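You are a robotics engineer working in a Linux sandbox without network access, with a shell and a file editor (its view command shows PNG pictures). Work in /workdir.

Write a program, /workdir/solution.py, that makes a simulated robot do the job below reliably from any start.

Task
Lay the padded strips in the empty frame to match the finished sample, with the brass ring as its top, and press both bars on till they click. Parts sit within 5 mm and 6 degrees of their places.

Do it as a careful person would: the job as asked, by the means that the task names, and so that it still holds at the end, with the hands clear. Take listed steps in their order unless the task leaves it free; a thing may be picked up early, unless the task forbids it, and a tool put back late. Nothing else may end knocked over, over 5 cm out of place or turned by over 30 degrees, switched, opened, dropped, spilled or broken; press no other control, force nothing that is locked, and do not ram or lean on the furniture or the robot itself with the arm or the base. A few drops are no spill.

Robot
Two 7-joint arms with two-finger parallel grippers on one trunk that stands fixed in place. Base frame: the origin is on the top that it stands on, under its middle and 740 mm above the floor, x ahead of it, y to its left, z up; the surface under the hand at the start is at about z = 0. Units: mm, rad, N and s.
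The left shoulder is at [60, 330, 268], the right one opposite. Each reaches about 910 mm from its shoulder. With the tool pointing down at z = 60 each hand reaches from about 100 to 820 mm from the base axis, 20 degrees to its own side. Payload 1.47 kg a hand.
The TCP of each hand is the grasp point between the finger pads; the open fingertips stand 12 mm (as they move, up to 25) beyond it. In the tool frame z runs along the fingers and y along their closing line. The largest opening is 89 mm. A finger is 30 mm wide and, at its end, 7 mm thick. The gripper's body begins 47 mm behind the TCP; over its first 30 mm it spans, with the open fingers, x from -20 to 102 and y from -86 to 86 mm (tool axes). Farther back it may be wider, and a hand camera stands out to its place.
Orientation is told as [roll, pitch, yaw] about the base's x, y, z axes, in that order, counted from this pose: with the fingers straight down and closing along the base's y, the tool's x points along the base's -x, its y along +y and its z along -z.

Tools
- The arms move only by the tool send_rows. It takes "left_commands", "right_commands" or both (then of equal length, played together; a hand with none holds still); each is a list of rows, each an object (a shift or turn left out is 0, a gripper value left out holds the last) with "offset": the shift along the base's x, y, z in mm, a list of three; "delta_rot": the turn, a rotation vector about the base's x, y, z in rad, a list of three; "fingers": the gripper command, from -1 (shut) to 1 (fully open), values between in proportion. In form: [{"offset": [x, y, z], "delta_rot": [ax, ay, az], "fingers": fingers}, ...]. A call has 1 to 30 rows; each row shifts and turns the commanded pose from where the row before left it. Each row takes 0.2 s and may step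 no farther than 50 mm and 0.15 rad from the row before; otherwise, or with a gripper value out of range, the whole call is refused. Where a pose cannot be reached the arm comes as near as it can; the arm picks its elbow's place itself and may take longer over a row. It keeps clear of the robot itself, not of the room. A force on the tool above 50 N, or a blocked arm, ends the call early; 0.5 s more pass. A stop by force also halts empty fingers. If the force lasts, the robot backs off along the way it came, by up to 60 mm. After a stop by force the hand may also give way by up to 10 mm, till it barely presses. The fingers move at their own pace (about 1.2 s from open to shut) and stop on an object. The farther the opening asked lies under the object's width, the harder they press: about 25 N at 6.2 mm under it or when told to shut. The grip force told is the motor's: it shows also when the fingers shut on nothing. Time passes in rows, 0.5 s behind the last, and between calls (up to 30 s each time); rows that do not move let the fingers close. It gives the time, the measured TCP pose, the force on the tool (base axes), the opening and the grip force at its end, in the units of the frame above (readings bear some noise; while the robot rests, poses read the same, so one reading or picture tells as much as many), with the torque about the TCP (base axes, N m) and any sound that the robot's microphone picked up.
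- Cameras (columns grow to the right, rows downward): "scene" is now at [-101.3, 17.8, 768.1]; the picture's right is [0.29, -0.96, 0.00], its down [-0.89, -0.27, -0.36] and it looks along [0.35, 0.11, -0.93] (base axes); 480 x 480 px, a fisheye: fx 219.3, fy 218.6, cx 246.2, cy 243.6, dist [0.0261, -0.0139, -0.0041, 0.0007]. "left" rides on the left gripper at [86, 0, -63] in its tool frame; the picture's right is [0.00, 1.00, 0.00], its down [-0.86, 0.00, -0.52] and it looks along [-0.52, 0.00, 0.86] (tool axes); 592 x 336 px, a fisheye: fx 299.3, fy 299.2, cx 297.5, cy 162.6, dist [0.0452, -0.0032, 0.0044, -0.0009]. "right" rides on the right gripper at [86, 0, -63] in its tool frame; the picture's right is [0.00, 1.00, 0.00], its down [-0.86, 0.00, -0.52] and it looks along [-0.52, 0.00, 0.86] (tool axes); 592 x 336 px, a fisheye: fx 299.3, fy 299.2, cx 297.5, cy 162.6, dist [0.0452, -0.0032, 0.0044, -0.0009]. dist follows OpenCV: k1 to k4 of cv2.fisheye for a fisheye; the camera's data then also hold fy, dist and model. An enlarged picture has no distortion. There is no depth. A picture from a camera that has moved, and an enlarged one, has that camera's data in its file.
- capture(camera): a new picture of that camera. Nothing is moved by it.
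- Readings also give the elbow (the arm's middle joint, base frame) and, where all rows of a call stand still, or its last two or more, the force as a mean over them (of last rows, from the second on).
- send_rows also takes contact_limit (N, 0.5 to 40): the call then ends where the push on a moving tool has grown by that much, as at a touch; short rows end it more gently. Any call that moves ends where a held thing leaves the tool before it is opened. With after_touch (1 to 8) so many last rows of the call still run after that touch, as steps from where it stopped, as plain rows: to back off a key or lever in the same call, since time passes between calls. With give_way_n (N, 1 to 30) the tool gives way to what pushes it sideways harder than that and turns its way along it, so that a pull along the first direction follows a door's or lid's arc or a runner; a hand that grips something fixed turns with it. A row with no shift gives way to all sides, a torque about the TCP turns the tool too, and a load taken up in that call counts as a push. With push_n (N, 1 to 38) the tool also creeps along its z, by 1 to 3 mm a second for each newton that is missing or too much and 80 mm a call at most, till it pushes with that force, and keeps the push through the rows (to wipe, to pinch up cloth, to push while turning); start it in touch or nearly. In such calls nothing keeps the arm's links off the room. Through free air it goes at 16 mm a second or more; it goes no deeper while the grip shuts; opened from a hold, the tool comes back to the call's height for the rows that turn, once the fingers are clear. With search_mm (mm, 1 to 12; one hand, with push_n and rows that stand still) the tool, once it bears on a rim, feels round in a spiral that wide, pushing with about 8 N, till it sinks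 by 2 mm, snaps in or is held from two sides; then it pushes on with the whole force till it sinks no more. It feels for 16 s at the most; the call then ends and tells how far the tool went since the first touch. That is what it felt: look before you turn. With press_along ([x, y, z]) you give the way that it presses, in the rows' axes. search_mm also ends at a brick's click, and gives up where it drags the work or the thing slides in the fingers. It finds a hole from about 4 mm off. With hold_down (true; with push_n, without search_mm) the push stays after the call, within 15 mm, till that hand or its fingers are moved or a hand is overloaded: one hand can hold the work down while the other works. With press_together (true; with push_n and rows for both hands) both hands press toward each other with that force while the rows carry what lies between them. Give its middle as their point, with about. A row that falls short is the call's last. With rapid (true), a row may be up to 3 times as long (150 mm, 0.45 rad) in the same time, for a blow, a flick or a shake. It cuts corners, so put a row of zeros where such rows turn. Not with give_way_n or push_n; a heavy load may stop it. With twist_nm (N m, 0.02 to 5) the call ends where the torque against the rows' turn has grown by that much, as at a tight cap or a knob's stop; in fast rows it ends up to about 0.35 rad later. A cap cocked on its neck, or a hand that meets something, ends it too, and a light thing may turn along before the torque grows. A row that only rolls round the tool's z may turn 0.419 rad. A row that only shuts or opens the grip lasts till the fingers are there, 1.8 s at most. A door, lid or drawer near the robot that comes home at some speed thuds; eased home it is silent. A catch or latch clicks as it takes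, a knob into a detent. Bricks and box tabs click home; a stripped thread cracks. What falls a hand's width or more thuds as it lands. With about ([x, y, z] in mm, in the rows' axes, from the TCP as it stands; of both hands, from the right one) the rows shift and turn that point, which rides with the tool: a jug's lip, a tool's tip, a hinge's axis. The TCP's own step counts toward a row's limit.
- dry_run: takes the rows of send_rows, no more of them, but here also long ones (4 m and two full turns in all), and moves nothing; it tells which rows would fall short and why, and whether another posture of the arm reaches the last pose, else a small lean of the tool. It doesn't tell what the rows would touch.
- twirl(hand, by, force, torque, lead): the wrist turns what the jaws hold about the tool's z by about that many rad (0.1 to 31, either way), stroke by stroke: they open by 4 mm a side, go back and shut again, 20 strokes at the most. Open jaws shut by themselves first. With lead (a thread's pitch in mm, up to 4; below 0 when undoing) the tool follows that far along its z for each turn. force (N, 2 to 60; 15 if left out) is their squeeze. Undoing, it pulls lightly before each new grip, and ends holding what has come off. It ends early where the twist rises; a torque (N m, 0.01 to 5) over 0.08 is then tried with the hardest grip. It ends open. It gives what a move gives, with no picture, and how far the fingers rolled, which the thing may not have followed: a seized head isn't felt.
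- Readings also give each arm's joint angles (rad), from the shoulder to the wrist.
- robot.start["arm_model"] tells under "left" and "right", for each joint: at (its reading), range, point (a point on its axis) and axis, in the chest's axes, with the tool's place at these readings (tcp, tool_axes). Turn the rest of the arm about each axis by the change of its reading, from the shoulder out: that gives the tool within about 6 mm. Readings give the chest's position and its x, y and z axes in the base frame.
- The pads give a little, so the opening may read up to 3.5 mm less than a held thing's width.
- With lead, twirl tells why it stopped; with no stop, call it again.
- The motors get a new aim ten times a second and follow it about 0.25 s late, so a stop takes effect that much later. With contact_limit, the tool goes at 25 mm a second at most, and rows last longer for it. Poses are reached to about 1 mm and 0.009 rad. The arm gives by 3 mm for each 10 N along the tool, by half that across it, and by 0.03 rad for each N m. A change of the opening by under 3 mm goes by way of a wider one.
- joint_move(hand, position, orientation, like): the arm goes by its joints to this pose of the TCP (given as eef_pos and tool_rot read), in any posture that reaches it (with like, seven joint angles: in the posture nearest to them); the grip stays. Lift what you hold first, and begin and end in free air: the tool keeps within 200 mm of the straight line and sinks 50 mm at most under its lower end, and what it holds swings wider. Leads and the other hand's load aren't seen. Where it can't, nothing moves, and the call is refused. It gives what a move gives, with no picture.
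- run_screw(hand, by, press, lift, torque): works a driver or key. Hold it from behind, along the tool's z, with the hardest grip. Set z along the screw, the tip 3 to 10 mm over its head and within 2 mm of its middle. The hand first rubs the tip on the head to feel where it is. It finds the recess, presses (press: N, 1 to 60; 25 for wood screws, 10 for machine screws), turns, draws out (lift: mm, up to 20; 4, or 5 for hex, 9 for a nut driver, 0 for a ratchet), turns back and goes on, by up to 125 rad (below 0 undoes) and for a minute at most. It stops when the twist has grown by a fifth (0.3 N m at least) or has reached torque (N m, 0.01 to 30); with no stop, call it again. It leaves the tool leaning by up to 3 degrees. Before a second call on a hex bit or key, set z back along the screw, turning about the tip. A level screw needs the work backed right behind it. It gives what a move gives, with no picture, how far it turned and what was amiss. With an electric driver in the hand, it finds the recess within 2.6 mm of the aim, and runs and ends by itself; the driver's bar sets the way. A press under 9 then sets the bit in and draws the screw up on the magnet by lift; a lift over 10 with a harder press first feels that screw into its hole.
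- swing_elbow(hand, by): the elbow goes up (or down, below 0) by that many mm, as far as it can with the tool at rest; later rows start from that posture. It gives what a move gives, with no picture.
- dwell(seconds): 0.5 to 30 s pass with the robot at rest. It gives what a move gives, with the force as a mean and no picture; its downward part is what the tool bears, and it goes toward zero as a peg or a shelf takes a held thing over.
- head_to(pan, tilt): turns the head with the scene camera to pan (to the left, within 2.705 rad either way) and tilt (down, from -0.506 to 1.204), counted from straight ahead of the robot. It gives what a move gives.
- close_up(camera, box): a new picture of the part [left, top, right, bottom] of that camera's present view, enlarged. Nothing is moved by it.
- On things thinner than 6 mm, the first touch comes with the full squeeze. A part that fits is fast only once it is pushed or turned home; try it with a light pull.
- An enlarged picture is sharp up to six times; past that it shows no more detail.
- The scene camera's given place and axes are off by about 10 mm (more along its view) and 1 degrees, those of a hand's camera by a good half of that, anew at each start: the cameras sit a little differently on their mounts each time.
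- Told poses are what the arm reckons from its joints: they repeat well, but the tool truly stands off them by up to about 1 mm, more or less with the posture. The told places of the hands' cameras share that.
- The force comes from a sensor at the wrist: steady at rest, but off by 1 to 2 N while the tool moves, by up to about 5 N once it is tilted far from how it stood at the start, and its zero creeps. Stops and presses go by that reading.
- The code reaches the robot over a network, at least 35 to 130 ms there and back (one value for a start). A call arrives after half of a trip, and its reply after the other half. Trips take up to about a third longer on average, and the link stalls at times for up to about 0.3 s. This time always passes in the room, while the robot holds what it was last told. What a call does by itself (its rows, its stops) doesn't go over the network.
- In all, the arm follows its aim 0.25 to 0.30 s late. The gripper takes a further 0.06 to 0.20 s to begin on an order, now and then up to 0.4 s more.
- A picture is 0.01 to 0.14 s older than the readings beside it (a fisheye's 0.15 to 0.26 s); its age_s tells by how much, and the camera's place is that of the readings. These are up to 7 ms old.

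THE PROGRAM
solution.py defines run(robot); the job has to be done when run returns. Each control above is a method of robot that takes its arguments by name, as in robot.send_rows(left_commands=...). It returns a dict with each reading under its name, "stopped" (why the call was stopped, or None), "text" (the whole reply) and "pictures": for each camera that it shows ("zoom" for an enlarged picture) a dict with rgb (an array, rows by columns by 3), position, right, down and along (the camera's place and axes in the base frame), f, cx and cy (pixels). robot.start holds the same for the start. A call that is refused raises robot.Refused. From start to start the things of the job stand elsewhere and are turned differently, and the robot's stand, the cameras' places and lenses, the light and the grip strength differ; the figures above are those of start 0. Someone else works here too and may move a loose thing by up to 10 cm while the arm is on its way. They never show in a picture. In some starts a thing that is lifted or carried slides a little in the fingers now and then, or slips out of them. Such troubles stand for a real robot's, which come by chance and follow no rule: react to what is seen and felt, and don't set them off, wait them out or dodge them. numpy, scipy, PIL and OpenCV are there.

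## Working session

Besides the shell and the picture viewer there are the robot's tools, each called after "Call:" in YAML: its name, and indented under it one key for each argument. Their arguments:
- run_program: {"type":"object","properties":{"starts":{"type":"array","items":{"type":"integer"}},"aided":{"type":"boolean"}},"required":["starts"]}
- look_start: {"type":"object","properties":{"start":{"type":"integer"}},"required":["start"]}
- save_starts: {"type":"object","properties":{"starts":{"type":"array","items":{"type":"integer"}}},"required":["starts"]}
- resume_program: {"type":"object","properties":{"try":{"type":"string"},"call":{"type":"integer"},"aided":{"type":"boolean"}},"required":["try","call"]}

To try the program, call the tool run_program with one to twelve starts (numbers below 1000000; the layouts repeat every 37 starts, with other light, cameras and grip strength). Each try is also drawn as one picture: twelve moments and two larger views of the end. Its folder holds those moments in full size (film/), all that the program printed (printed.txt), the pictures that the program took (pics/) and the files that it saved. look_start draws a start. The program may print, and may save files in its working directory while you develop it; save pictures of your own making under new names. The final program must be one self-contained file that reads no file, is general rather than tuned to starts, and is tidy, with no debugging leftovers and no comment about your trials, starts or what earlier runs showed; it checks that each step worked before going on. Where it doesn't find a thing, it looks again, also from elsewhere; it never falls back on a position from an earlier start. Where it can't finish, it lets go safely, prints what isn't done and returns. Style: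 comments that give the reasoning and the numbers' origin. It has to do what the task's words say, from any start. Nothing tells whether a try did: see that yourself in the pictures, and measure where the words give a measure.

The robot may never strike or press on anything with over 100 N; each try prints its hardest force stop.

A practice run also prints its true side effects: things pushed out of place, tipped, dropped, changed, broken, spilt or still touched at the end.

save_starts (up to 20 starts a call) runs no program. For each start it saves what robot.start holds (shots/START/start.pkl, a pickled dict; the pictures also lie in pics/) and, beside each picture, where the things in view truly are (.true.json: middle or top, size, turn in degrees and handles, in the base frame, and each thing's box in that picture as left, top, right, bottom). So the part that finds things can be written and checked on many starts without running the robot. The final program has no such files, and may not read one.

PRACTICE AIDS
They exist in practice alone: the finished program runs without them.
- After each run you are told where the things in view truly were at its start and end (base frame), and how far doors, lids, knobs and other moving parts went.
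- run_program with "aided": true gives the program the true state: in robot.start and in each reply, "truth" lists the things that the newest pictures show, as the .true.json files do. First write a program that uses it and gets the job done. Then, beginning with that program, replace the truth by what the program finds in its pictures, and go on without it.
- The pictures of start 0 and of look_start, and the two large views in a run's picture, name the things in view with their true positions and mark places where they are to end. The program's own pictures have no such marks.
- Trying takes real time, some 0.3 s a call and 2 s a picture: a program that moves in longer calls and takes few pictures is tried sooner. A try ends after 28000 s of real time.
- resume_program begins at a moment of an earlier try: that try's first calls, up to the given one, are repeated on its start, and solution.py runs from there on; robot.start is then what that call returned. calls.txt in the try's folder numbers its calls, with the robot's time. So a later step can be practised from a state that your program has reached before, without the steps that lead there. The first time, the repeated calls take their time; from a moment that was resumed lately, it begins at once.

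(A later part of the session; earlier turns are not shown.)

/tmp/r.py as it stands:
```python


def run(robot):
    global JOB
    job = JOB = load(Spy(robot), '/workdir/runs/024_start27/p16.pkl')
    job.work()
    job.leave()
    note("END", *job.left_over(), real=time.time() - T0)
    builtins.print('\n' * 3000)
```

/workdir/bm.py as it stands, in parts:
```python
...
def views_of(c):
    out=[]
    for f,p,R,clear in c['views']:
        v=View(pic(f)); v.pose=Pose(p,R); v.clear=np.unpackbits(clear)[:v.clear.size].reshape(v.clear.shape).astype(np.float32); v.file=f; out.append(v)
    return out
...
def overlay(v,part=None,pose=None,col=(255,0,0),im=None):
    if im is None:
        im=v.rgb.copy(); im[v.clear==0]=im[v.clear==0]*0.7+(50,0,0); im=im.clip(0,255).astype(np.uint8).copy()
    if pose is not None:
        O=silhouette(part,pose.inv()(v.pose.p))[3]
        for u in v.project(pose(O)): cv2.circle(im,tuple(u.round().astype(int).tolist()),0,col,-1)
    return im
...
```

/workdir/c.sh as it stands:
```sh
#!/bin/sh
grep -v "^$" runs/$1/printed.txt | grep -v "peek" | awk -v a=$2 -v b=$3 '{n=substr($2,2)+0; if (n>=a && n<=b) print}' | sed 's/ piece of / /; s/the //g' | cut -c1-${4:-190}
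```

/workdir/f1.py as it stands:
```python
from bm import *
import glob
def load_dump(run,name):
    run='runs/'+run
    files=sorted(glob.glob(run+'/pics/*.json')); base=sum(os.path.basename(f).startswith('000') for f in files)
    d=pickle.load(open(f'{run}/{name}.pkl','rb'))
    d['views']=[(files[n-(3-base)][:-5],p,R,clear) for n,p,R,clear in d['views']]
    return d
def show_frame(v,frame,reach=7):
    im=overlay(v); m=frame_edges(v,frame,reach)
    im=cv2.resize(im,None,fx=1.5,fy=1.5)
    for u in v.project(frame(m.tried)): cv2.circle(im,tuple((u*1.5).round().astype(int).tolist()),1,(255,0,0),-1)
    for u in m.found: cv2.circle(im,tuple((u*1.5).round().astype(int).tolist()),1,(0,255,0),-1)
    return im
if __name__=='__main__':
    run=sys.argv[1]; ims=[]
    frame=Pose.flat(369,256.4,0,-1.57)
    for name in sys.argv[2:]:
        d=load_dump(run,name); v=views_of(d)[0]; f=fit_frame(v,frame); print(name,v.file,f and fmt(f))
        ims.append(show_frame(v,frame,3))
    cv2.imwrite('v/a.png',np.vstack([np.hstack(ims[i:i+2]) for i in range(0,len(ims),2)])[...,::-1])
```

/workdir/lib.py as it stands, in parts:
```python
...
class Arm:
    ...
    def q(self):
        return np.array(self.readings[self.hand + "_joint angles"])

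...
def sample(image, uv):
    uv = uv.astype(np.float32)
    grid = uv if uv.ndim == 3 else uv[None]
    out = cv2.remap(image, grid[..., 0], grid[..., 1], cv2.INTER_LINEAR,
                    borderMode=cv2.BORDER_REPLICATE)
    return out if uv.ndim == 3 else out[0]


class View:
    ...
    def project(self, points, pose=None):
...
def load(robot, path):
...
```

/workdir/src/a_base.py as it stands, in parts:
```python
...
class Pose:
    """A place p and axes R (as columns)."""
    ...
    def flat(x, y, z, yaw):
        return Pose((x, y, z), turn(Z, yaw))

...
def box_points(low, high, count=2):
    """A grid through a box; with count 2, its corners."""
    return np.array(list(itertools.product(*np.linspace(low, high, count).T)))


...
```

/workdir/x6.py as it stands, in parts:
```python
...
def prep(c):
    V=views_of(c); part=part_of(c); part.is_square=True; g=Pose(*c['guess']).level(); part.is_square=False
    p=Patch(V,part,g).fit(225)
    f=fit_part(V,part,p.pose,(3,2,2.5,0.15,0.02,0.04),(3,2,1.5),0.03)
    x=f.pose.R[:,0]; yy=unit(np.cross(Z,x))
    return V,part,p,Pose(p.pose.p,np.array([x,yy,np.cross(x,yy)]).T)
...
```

```bash
cd /workdir; ./c.sh 036_start82 835 1010 170 | grep -v " look \|    way \|locate"; echo;  ./c.sh 036_start73 835 930 170 | grep -v " look \|    way \|locate"; cat > f8.py <<'EOF'
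# show the views of dumps
from f1 import *
run=sys.argv[1]; ims=[]
for name in sys.argv[2:]:
    d=load_dump(run,os.path.basename(glob.glob(f'runs/{run}/d{int(name):03d}_*.pkl')[0])[:-4])
    ims+=[overlay(v) for v in views_of(d)]
ims+=[ims[0]*0]*(-len(ims)%3)
cv2.imwrite('v/a.png',np.vstack([np.hstack(ims[i:i+3]) for i in range(0,len(ims),3)])[...,::-1])
EOF
```

```text
1231 #838 grip left <205.2 -98.8 42.5|-0.306 -0.049 1.433> want=[205.9 -98.4 42.4] width=19.40 direct=True skew=False
1236 #842 in hand <-18.5 -0.0 28.6|0.000 0.000 0.000> <-18.0 0.4 29.8|0.001 0.003 -0.008> sure=0.80
1236 #842 frame <352.0 136.8 0.0|0.000 0.000 -1.551>
1236 #842 lay <358.4 223.2 44.7|0.001 -0.003 -3.130> rise=5.17 tight=True aside=3.50
1241 #846 DROP teal 172 mm low
1241 #846 TROUBLE teal 172 mm slipped out of fingers
1253 #855 fit teal 172 mm <346.4 225.1 18.4|-0.396 -0.006 -3.120> q=0.92 L=175.47 o=0.81 e=[1 1] truth=None
1259 #858 TROUBLE fingers didn't get down beside teal 172 mm
1271 #866 fit teal 172 mm <346.4 224.4 19.3|-0.374 0.000 -3.119> q=0.91 L=172.53 o=0.71 e=[1 1] truth=None
1277 #869 TROUBLE fingers didn't get down beside teal 172 mm
1288 #877 fit teal 172 mm <346.0 224.4 18.7|-0.414 0.004 -3.121> q=0.91 L=172.27 o=0.73 e=[1 1] truth=None
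1293 #880 TROUBLE fingers didn't get down beside teal 172 mm
1310 #891 fit teal 172 mm <347.1 224.6 18.8|-0.272 -0.001 -3.120> q=0.91 L=172.27 o=0.76 e=[1 1] truth=None
1310 #891 shove left <452.1 226.8 42.9|0.000 0.000 -3.120> way=[-39 -0.8 0] cost=-10.00
1336 #907 fit teal 172 mm <337.4 223.6 20.5|-0.415 0.010 -3.116> q=0.88 L=171.47 o=0.84 e=[1 1] truth=None
1342 #910 TROUBLE fingers didn't get down beside teal 172 mm
1353 #918 fit teal 172 mm <338.1 223.7 20.0|-0.400 -0.005 -3.114> q=0.93 L=171.43 o=0.81 e=[1 1] truth=None
1361 #921 TROUBLE fingers didn't get down beside teal 172 mm
1372 #929 fit teal 172 mm <337.8 223.4 20.8|-0.462 0.011 -3.114> q=0.86 L=170.75 o=0.86 e=[1 1] truth=None
1377 #932 TROUBLE fingers didn't get down beside teal 172 mm
1393 #943 fit teal 172 mm <338.5 223.2 20.2|-0.374 -0.001 -3.114> q=0.92 L=171.28 o=0.82 e=[1 1] truth=None
1393 #943 shove left <398.0 248.5 44.3|0.000 0.000 -3.114> way=[1.1 -39 0] cost=-10.00
1420 #959 fit teal 172 mm <338.0 222.2 18.6|-0.393 -0.002 -3.119> q=0.89 L=171.69 o=0.79 e=[1 1] truth=None
1426 #962 TROUBLE fingers didn't get down beside teal 172 mm
1437 #970 fit teal 172 mm <338.0 222.9 18.5|-0.401 -0.004 -3.120> q=0.93 L=173.39 o=0.84 e=[1 1] truth=None
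1445 #973 TROUBLE fingers didn't get down beside teal 172 mm
1456 #981 fit teal 172 mm <337.1 222.4 19.1|-0.349 0.018 -3.123> q=0.86 L=171.86 o=0.81 e=[1 1] truth=None
1462 #984 TROUBLE fingers didn't get down beside teal 172 mm
1478 #995 fit teal 172 mm <338.4 221.9 15.0|0.000 -0.001 -3.114> q=0.91 L=172.41 o=0.56 e=[1 1] truth=None
1485 #999 press 3.00 high=5.90 force=[-0.7 0.6 0.1]
1487 #1000 press 12.00 high=6.00 force=[-0.5 0.4 0.5]
1488 #1001 TROUBLE teal 172 mm doesn't lie flat in its place: its top is off by 6.0 mm
1498 #1008 fit teal 172 mm <338.8 222.2 20.8|-0.444 0.008 -3.122> q=0.84 L=171.41 o=0.86 e=[1 1] truth=None
1498 #1008 shove left <338.3 246.1 44.9|0.000 0.000 -3.122> way=[0.8 -39 0] cost=-10.00

1255 #838 in hand <-27.8 0.0 28.5|0.000 0.000 3.142> <-39.9 0.1 28.7|0.000 -0.003 -3.139> sure=0.69
1258 #841 in hand <-27.8 0.0 28.5|0.000 0.000 3.142> <-27.6 -0.0 29.0|0.000 0.005 -3.141> sure=0.86
1258 #841 frame <351.4 229.3 0.0|0.000 0.000 -1.577>
1258 #841 lay <437.6 256.1 44.1|-0.000 0.005 -1.577> rise=5.56 tight=True aside=3.50
1264 #845 DROP teal 192 mm low
1264 #845 TROUBLE teal 192 mm slipped out of fingers
1276 #854 fit teal 192 mm <437.6 233.1 19.5|-0.062 -0.030 1.549> q=0.92 L=193.04 o=0.91 e=[1 1] truth=None
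1281 #856 TROUBLE fingers didn't get down beside teal 192 mm
1293 #864 fit teal 192 mm <438.0 233.1 19.0|-0.064 -0.036 1.548> q=0.92 L=195.49 o=0.87 e=[1 1] truth=None
1302 #867 TROUBLE fingers didn't get down beside teal 192 mm
1324 #878 fit teal 192 mm <437.3 233.0 20.1|-0.014 -0.033 1.547> q=0.94 L=191.16 o=0.79 e=[1 1] truth=None
1332 #884 grip right <438.2 281.3 50.3|0.012 0.035 -1.595> want=[438 281.2 50.4] width=19.60 direct=True skew=False
1336 #888 in hand <-49.4 -0.0 28.5|0.000 0.000 3.142> <-49.8 0.1 29.1|-0.001 0.001 -3.141> sure=0.88
1336 #888 frame <351.2 229.7 0.0|0.000 0.000 -1.581>
1336 #888 lay <437.5 278.6 44.1|0.001 0.001 -1.580> rise=6.02 tight=True aside=9
1336 #889     send_rows ['right hand out of reach, approached as far as arm can: row 4 (row 4: arm is stretched; short by 5.0 mm and 0.0 rad)']
1338 #889 TROUBLE right arm fell short: None
1342 #893 in hand <-49.8 0.1 29.1|-0.001 0.001 -3.141> <-49.8 -0.1 29.6|-0.001 0.002 -3.138> sure=0.88
1342 #893 frame <351.2 229.6 0.0|0.000 0.000 -1.580>
1342 #893 lay <437.5 278.6 44.7|0.001 0.002 -1.576> rise=5.46 tight=True aside=9
1342 #894     send_rows ['right hand out of reach, approached as far as arm can: row 4 (row 4: arm is stretched; short by 6.0 mm and 0.0 rad)']
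1344 #894 TROUBLE right arm fell short: None
1345 #895 set down [350 -60 4.3] <368.9 -14.0 38.7|0.001 0.002 -1.960> way=0
1355 #899 down <369.2 -13.6 47.1|0.003 -0.002 -1.962> want=[368.9 -14 38.7] force=[-1.2 -0.7 1.2]
1367 #908 fit teal 192 mm <349.9 -59.2 17.0|-0.000 0.001 1.175> q=0.95 L=193.42 o=0.93 e=[1 1] truth=None
1374 #912 grip right <361.1 -33.9 45.7|-0.003 0.005 -1.965> want=[360.7 -33.4 45.6] width=19.60 direct=True skew=False
1380 #916 in hand <-27.8 -0.0 28.6|0.000 0.000 3.142> <-39.9 -0.0 28.9|0.000 -0.004 -3.135> sure=0.71
1383 #919 in hand <-27.8 -0.0 28.6|0.000 0.000 3.142> <-28.1 0.3 29.1|0.000 0.010 -3.138> sure=0.89
1383 #919 frame <351.4 229.4 0.0|0.000 0.000 -1.580>
1383 #919 lay <437.2 256.4 44.3|-0.000 0.010 -1.577> rise=5.94 tight=True aside=9
1391 #925 level <436.1 265.7 55.0|-0.002 0.007 -1.579> want=[436.9 265.4 54.8] force=[-0.8 -0.2 0.1]
1396 #930 end <437.4 253.6 56.8|-0.001 0.094 -1.578> want=[437.2 253 56.6] force=[-1.1 -0.1 0.1] turn=[-0.001 -0.001 0.001]
```

```bash
cd /workdir; ./c.sh 036_start56 690 872 170 | grep -v " look \|    way \|locate"; grep -h "met something" runs/0[23]*/printed.txt | cut -c1-100 | sed 's/^ *[0-9]* #[0-9]* //' | sort | uniq -c | sort -k6 | awk '{printf "%s %s %s; ", $4,$7,$11}'; python3 f8.py 036_start56 755 763
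```

```text
1022 #692 press 3.00 high=0.00 force=[0.7 0 0.3]
1023 #693 saved 14 real=1280.04
1032 #700 fit teal 172 mm <195.6 -460.7 14.6|0.027 -0.063 0.066> q=0.91 L=170.92 o=0.92 e=[1 1] truth=None
1039 #704 grip right <219.4 -460.0 43.7|-0.028 -0.236 -3.065> want=[219.4 -459.9 44] width=19.50 direct=False skew=False
1041 #705 set down [350 -450 4.3] <359.8 -426.4 36.6|0.000 -0.300 -1.963> way=0
1047 #708 down <359.6 -426.5 45.7|0.000 -0.304 -1.965> want=[359.8 -426.4 36.6] force=[0.9 -0.3 0.3]
1059 #717 fit teal 172 mm <349.6 -450.3 17.0|0.000 0.001 1.179> q=0.95 L=171.74 o=0.89 e=[1 1] truth=None
1068 #723 grip right <342.5 -467.2 45.7|0.004 -0.002 1.175> want=[342.7 -466.9 46] width=19.50 direct=True skew=False
1072 #727 in hand <-18.3 -0.0 28.7|0.000 0.000 -0.000> <-18.8 1.1 28.7|-0.000 0.007 -0.019> sure=0.89
1072 #727 frame <290.9 -200.5 0.0|0.000 0.000 -1.578>
1072 #727 lay <300.5 -113.9 43.6|-0.000 -0.007 3.116> rise=7.04 tight=True aside=3.50
1079 #732 level <303.5 -114.0 54.1|0.002 -0.009 3.114> want=[303.4 -114.3 54.1] force=[1 -0.8 1.3]
1080 #733 lower <303.0 -114.5 54.3|-0.005 0.021 3.114> met=-0.93 force=[0.8 -0.1 0]
1083 #736 end <295.8 -114.3 54.1|-0.002 0.091 3.110> want=[296.9 -113.8 55.3] force=[3.1 1.1 0.5] turn=[0 0.005 0.006]
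1090 #740 press 3.00 high=-0.10 force=[0.5 0 0.6]
1091 #741 saved 15 real=1351.11
1100 #748 fit teal 192 mm <244.8 152.7 17.0|0.001 -0.001 1.569> q=0.94 L=192.58 o=0.81 e=[1 1] truth=None
1106 #752 grip right <244.7 124.5 46.0|0.000 0.000 1.567> want=[244.8 124.7 46] width=19.50 direct=True skew=False
1111 #756 in hand <-28.2 0.0 29.0|0.000 0.000 -0.000> <-28.3 0.5 29.2|0.000 -0.002 -0.007> sure=0.92
1111 #756 frame <290.6 -200.9 0.0|0.000 0.000 -1.572>
1111 #756 lay <376.8 -229.3 44.3|0.000 0.002 1.562> rise=6.27 tight=True aside=3.50
1114 #758 lower <379.5 -225.5 58.6|0.000 0.000 1.569> met=6.31 force=[0.5 0.4 0.5]
1114 #758 TROUBLE teal 192 mm met something 6.3 mm too high
1120 #763 in hand <-28.3 0.5 29.2|0.000 -0.002 -0.007> <-27.9 0.5 29.4|0.001 -0.004 -0.007> sure=0.91
1120 #763 frame <290.8 -201.0 0.0|0.000 0.000 -1.572>
1120 #763 lay <377.0 -229.0 44.6|0.001 0.004 1.563> rise=6.04 tight=True aside=9
1124 #765 lower <379.3 -220.1 58.4|0.000 -0.002 1.561> met=5.83 force=[0.5 0.3 0.4]
1124 #765 TROUBLE teal 192 mm met something 5.8 mm too high
1127 #767 set down [350 120 2.4] <369.9 100.5 38.6|0.001 0.004 2.350> way=0
1135 #771 down <370.2 100.8 47.8|-0.005 -0.005 2.351> want=[369.9 100.5 38.6] force=[1.1 -0.3 1.8]
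1147 #780 fit teal 192 mm <350.1 119.8 17.0|0.000 -0.000 2.343> q=0.96 L=194.18 o=0.90 e=[1 1] truth=None
1155 #784 grip right <330.9 139.6 46.0|0.000 0.005 -0.796> want=[330.6 139.8 46] width=19.50 direct=True skew=False
1159 #788 in hand <-27.8 -0.0 28.9|0.000 0.000 3.142> <-41.1 -0.8 28.8|0.000 0.001 -3.139> sure=0.55
1163 #791 in hand <-27.8 -0.0 28.9|0.000 0.000 3.142> <-29.0 -0.4 29.4|0.000 0.007 3.138> sure=0.91
1163 #791 frame <290.5 -200.6 0.0|0.000 0.000 -1.576>
1163 #791 lay <377.2 -172.3 44.6|-0.000 0.007 -1.580> rise=6.02 tight=True aside=16
1170 #797 level <377.4 -156.5 55.0|-0.002 0.009 -1.581> want=[376.8 -156.3 55.1] force=[0.4 0 0.1]
1176 #802 end <377.2 -175.9 57.3|0.007 0.091 -1.579> want=[377.1 -175.7 56.9] force=[0.4 0.2 0.2] turn=[-0 0.007 0]
1183 #806 press 3.00 high=0.30 force=[0.1 -0.4 1.2]
1184 #807 saved 16 real=1454.56
1193 #814 fit a bar <484.0 -463.2 17.0|0.001 -0.000 1.629> q=0.93 L=225.00 o=0.85 e=[1 1] truth=None
1201 #820 grip right <486.5 -507.9 43.5|-0.000 -0.001 1.630> want=[486.7 -507.6 43.4] width=25.90 direct=True skew=False
1206 #824 in hand <-44.7 -0.0 26.5|0.000 0.000 0.000> <-44.2 0.1 26.1|0.000 0.006 0.005> sure=0.91
1206 #824 frame <290.6 -200.9 0.0|0.000 0.000 -1.573>
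1214 #830 on pegs [0 0 0] high=2.09 force=[0.5 0.1 0]
1218 #834     send_rows ['heard: snap']
1220 #834 press 10.00 high=0.80 force=[0.3 0 1.5]
1222 #835 saved 17 real=1498.38
1232 #845 fit a bar <489.0 118.4 17.0|-0.000 0.003 1.570> q=0.92 L=225.00 o=0.80 e=[-1 1] truth=None
1237 #848 fit a bar <488.6 120.3 17.0|0.001 0.000 1.571> q=0.83 L=225.00 o=0.80 e=[1 1] truth=None
1247 #853 grip right <488.8 75.8 43.6|-0.005 0.007 1.573> want=[488.7 75.9 43.4] width=25.90 direct=False skew=False
1248 #854 set down [350 150 2.4] <381.6 118.4 35.3|0.000 0.000 2.356> way=0
1255 #857 down <382.1 118.7 43.8|0.000 0.004 2.353> want=[381.6 118.4 35.3] force=[1 0.3 0.7]
1267 #866 fit a bar <350.2 150.1 17.0|0.001 -0.000 2.353> q=0.91 L=225.00 o=0.79 e=[1 1] truth=None
1275 #870 grip right <381.6 118.5 43.2|-0.004 0.003 2.347> want=[381.6 118.5 43.4] width=25.90 direct=False skew=False
1276 #871 set down [350 120 2.4] <381.5 88.5 35.1|0.000 0.000 2.356> way=0
pink 112 17.1; pink 112 above; blue 132 17.3; blue 132 17.7; blue 132 17.8; blue 132 18.2; white 152 15.4; white 152 24.4; white 152 6.9; white 172 22.0; teal 172 5.6; teal 172 above; teal 192 5.4; teal 192 5.8; teal 192 6.3; teal 192 7.3; teal 192 9.1; yellow 32 14.1; yellow 32 17.4; cream 72 above; cream 92 14.1; orange 92 20.3; orange 92 20.6; orange 92 21.1; orange 92 21.6; orange 92 21.8; orange 92 21.9; orange 92 23.1; orange 92 23.2; orange 92 24.4; Traceback (most recent call last):
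  File "/workdir/f8.py", line 5, in <module>
    d=load_dump(run,os.path.basename(glob.glob(f'runs/{run}/d{int(name):03d}_*.pkl')[0])[:-4])
                                     ~~~~~~~~~~~~~~~~~~~~~~~~~~~~~~~~~~~~~~~~~~~~~~~^^^
IndexError: list index out of range
```

```bash
cd /workdir; cat > f9.py <<'EOF'
# top-down rectified picture of the frame from a dump's view, with the slots drawn
from f1 import *
import re
def rich(o):
    if isinstance(o, tuple) and len(o) == 3 and isinstance(o[0], str): return Pose(o[1], o[2])
    return o
ims=[]
for a in sys.argv[1:]:
    run,name=a.split(':')
    st=pickle.load(open(f'runs/{run}/prep.pkl','rb'))
    d=load_dump(run,os.path.basename(glob.glob(f'runs/{run}/d{int(name):03d}_*.pkl')[0])[:-4]); v=views_of(d)[-1]
    fr=[(abs(int(l.split()[1][1:])-int(name)),[float(x) for x in re.findall(r'-?[\d.]+',l.split('frame')[1])]) for l in open(f'runs/{run}/printed.txt') if ' frame <' in l]
    m=min(fr)[1]; frame=Pose.flat(m[0],m[1],0,m[5]); S=3.6
    g=np.arange(-120,120,1/S); P=np.stack([*np.meshgrid(g,-g),np.full((len(g),len(g)),21.5)],-1)
    im=sample(v.rgb,v.project(frame(P))).clip(0,255).astype(np.uint8).copy()
    px=lambda p:(int((p[0]+120)*S),int((120-p[1])*S))
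    for c,size,slot,pose,done in st['parts'][:17]:
        s=rich(slot); q=s(box_points(-size/2*(1,1,0),size/2*(1,1,0))); cv2.rectangle(im,px(q.min(0)),px(q.max(0)),(255,0,0),1)
    for x in (-82,82):
        for y in (-104.5,104.5): cv2.circle(im,px((x,y)),int(3*S),(0,255,0),1)
    ims.append(im)
ims+=[ims[0]*0]*(-len(ims)%2)
cv2.imwrite('v/a.png',np.vstack([np.hstack(ims[i:i+2]) for i in range(0,len(ims),2)])[...,::-1])
EOF
python3 f9.py 036_start56:756 035_start61:628
```

```text
(no output)
```

View /workdir/v/a.png

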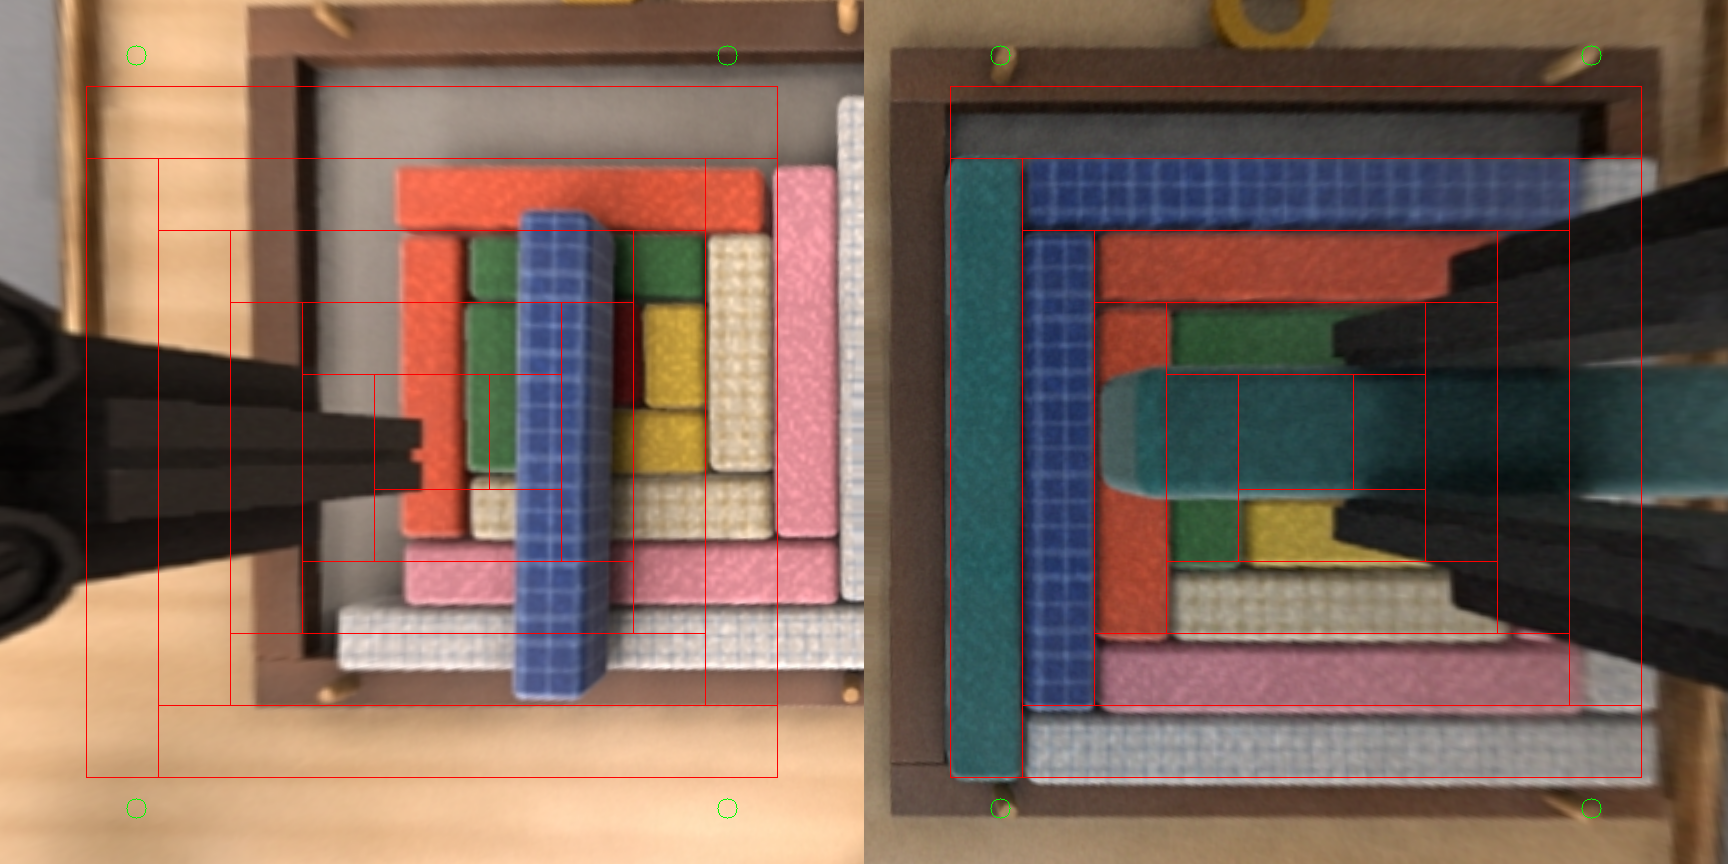

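```bash
cd /workdir; ls; wc -l src/*.py; cat build.sh final.sh res.sh lg.sh c.sh
```

```text
__pycache__
b0.py
b1.py
b2.py
b3.py
b4.py
bars.pkl
bm.py
build.sh
c.sh
cases.pkl
dev.py
e1.py
e2.py
e3.py
e4.py
e5.py
e6.py
e7.py
e8.py
e9.py
ed.py
f1.py
f2.py
f3.py
f4.py
f5.py
f6.py
f7.py
f8.py
f9.py
faces.pkl
fake.py
final.sh
geo.py
h1.py
hover.pkl
lg.sh
lib.py
mk.py
n1.py
n10.py
n2.pkl
n2.py
n3.py
n4.pkl
n4.py
n5.py
n6.py
n7.py
n8.pkl
n8.py
n9.py
off.py
pics
pn.py
r1.py
r2.py
r3.py
res.sh
runs
sh.py
shots
solution.py
src
src_v1
src_v2
src_v3
src_v4
start0
t1.py
t10.py
t11.py
t12.py
t13.py
t14.py
t15.py
t16.py
t17.py
t18.py
t19.py
t2.py
t20.py
t21.py
t22.py
t3.py
t4.py
t5.py
t6.py
t7.py
t8.py
t9.py
t_arm.py
t_chart.py
t_col.py
t_col2.py
t_frame.py
t_keys.py
t_mask.py
tst.py
u1.py
u2.py
v
x1.py
x2.py
x3.py
x4.py
x5.py
x6.py
x7.py
x8.py
xp.py
   231 src/a_base.py
   354 src/b_arm.py
   518 src/c_see.py
   285 src/d_chart.py
  1041 src/e_job.py
    12 src/f_run.py
    86 src/z_debug.py
  2527 total
#!/bin/sh
cat src/[a-y]_*.py src/z_debug.py > lib.py
cat lib.py "$1" > solution.py
#!/bin/sh
cat src/[a-y]_*.py | grep -v '^\s*\(note\|dump\|peek\|save\)(' > ${1:-solution.py}
python3 -m py_compile ${1:-solution.py}
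#!/bin/sh
# res.sh run pNN [stop-after-count]  -> builds a resume program and prints the call number
sed "s/RUN/$1/; s/PKL/$2/" r2.py > /tmp/r.py
[ -n "$3" ] && sed -i "s/^    job.work()/    job.parts[$3:] = []\n    job.work()/" /tmp/r.py
./build.sh /tmp/r.py
python3 -c "import pickle; print('call', pickle.load(open('runs/$1/$2.pkl','rb'))['call'])"
#!/bin/sh
for r in "$@"; do echo "== $r"
grep -v "^$" runs/$r/printed.txt | grep -v " look \|    way \|locate\|peek\| fit \| grip \|in hand\| frame <\| lay <\| end <\|saved\|level <\|inspect <\|press 3.00 high=-\?[01]\.\|stopped in row\|calibrated\| down <\|heard: snap\|on pegs .0 0 0. high=[1-4]\|press 10.00 high=-\?[01]\." | sed 's/ piece of / /; s/ force=.*//; s/the //g' | cut -c1-${W:-150} | awk '{k=$0; sub(/^ *[0-9]+ #[0-9]+ /,"",k); if (k!=p) print; p=k}' | head -${N:-40}; done
#!/bin/sh
grep -v "^$" runs/$1/printed.txt | grep -v "peek" | awk -v a=$2 -v b=$3 '{n=substr($2,2)+0; if (n>=a && n<=b) print}' | sed 's/ piece of / /; s/the //g' | cut -c1-${4:-190}
```

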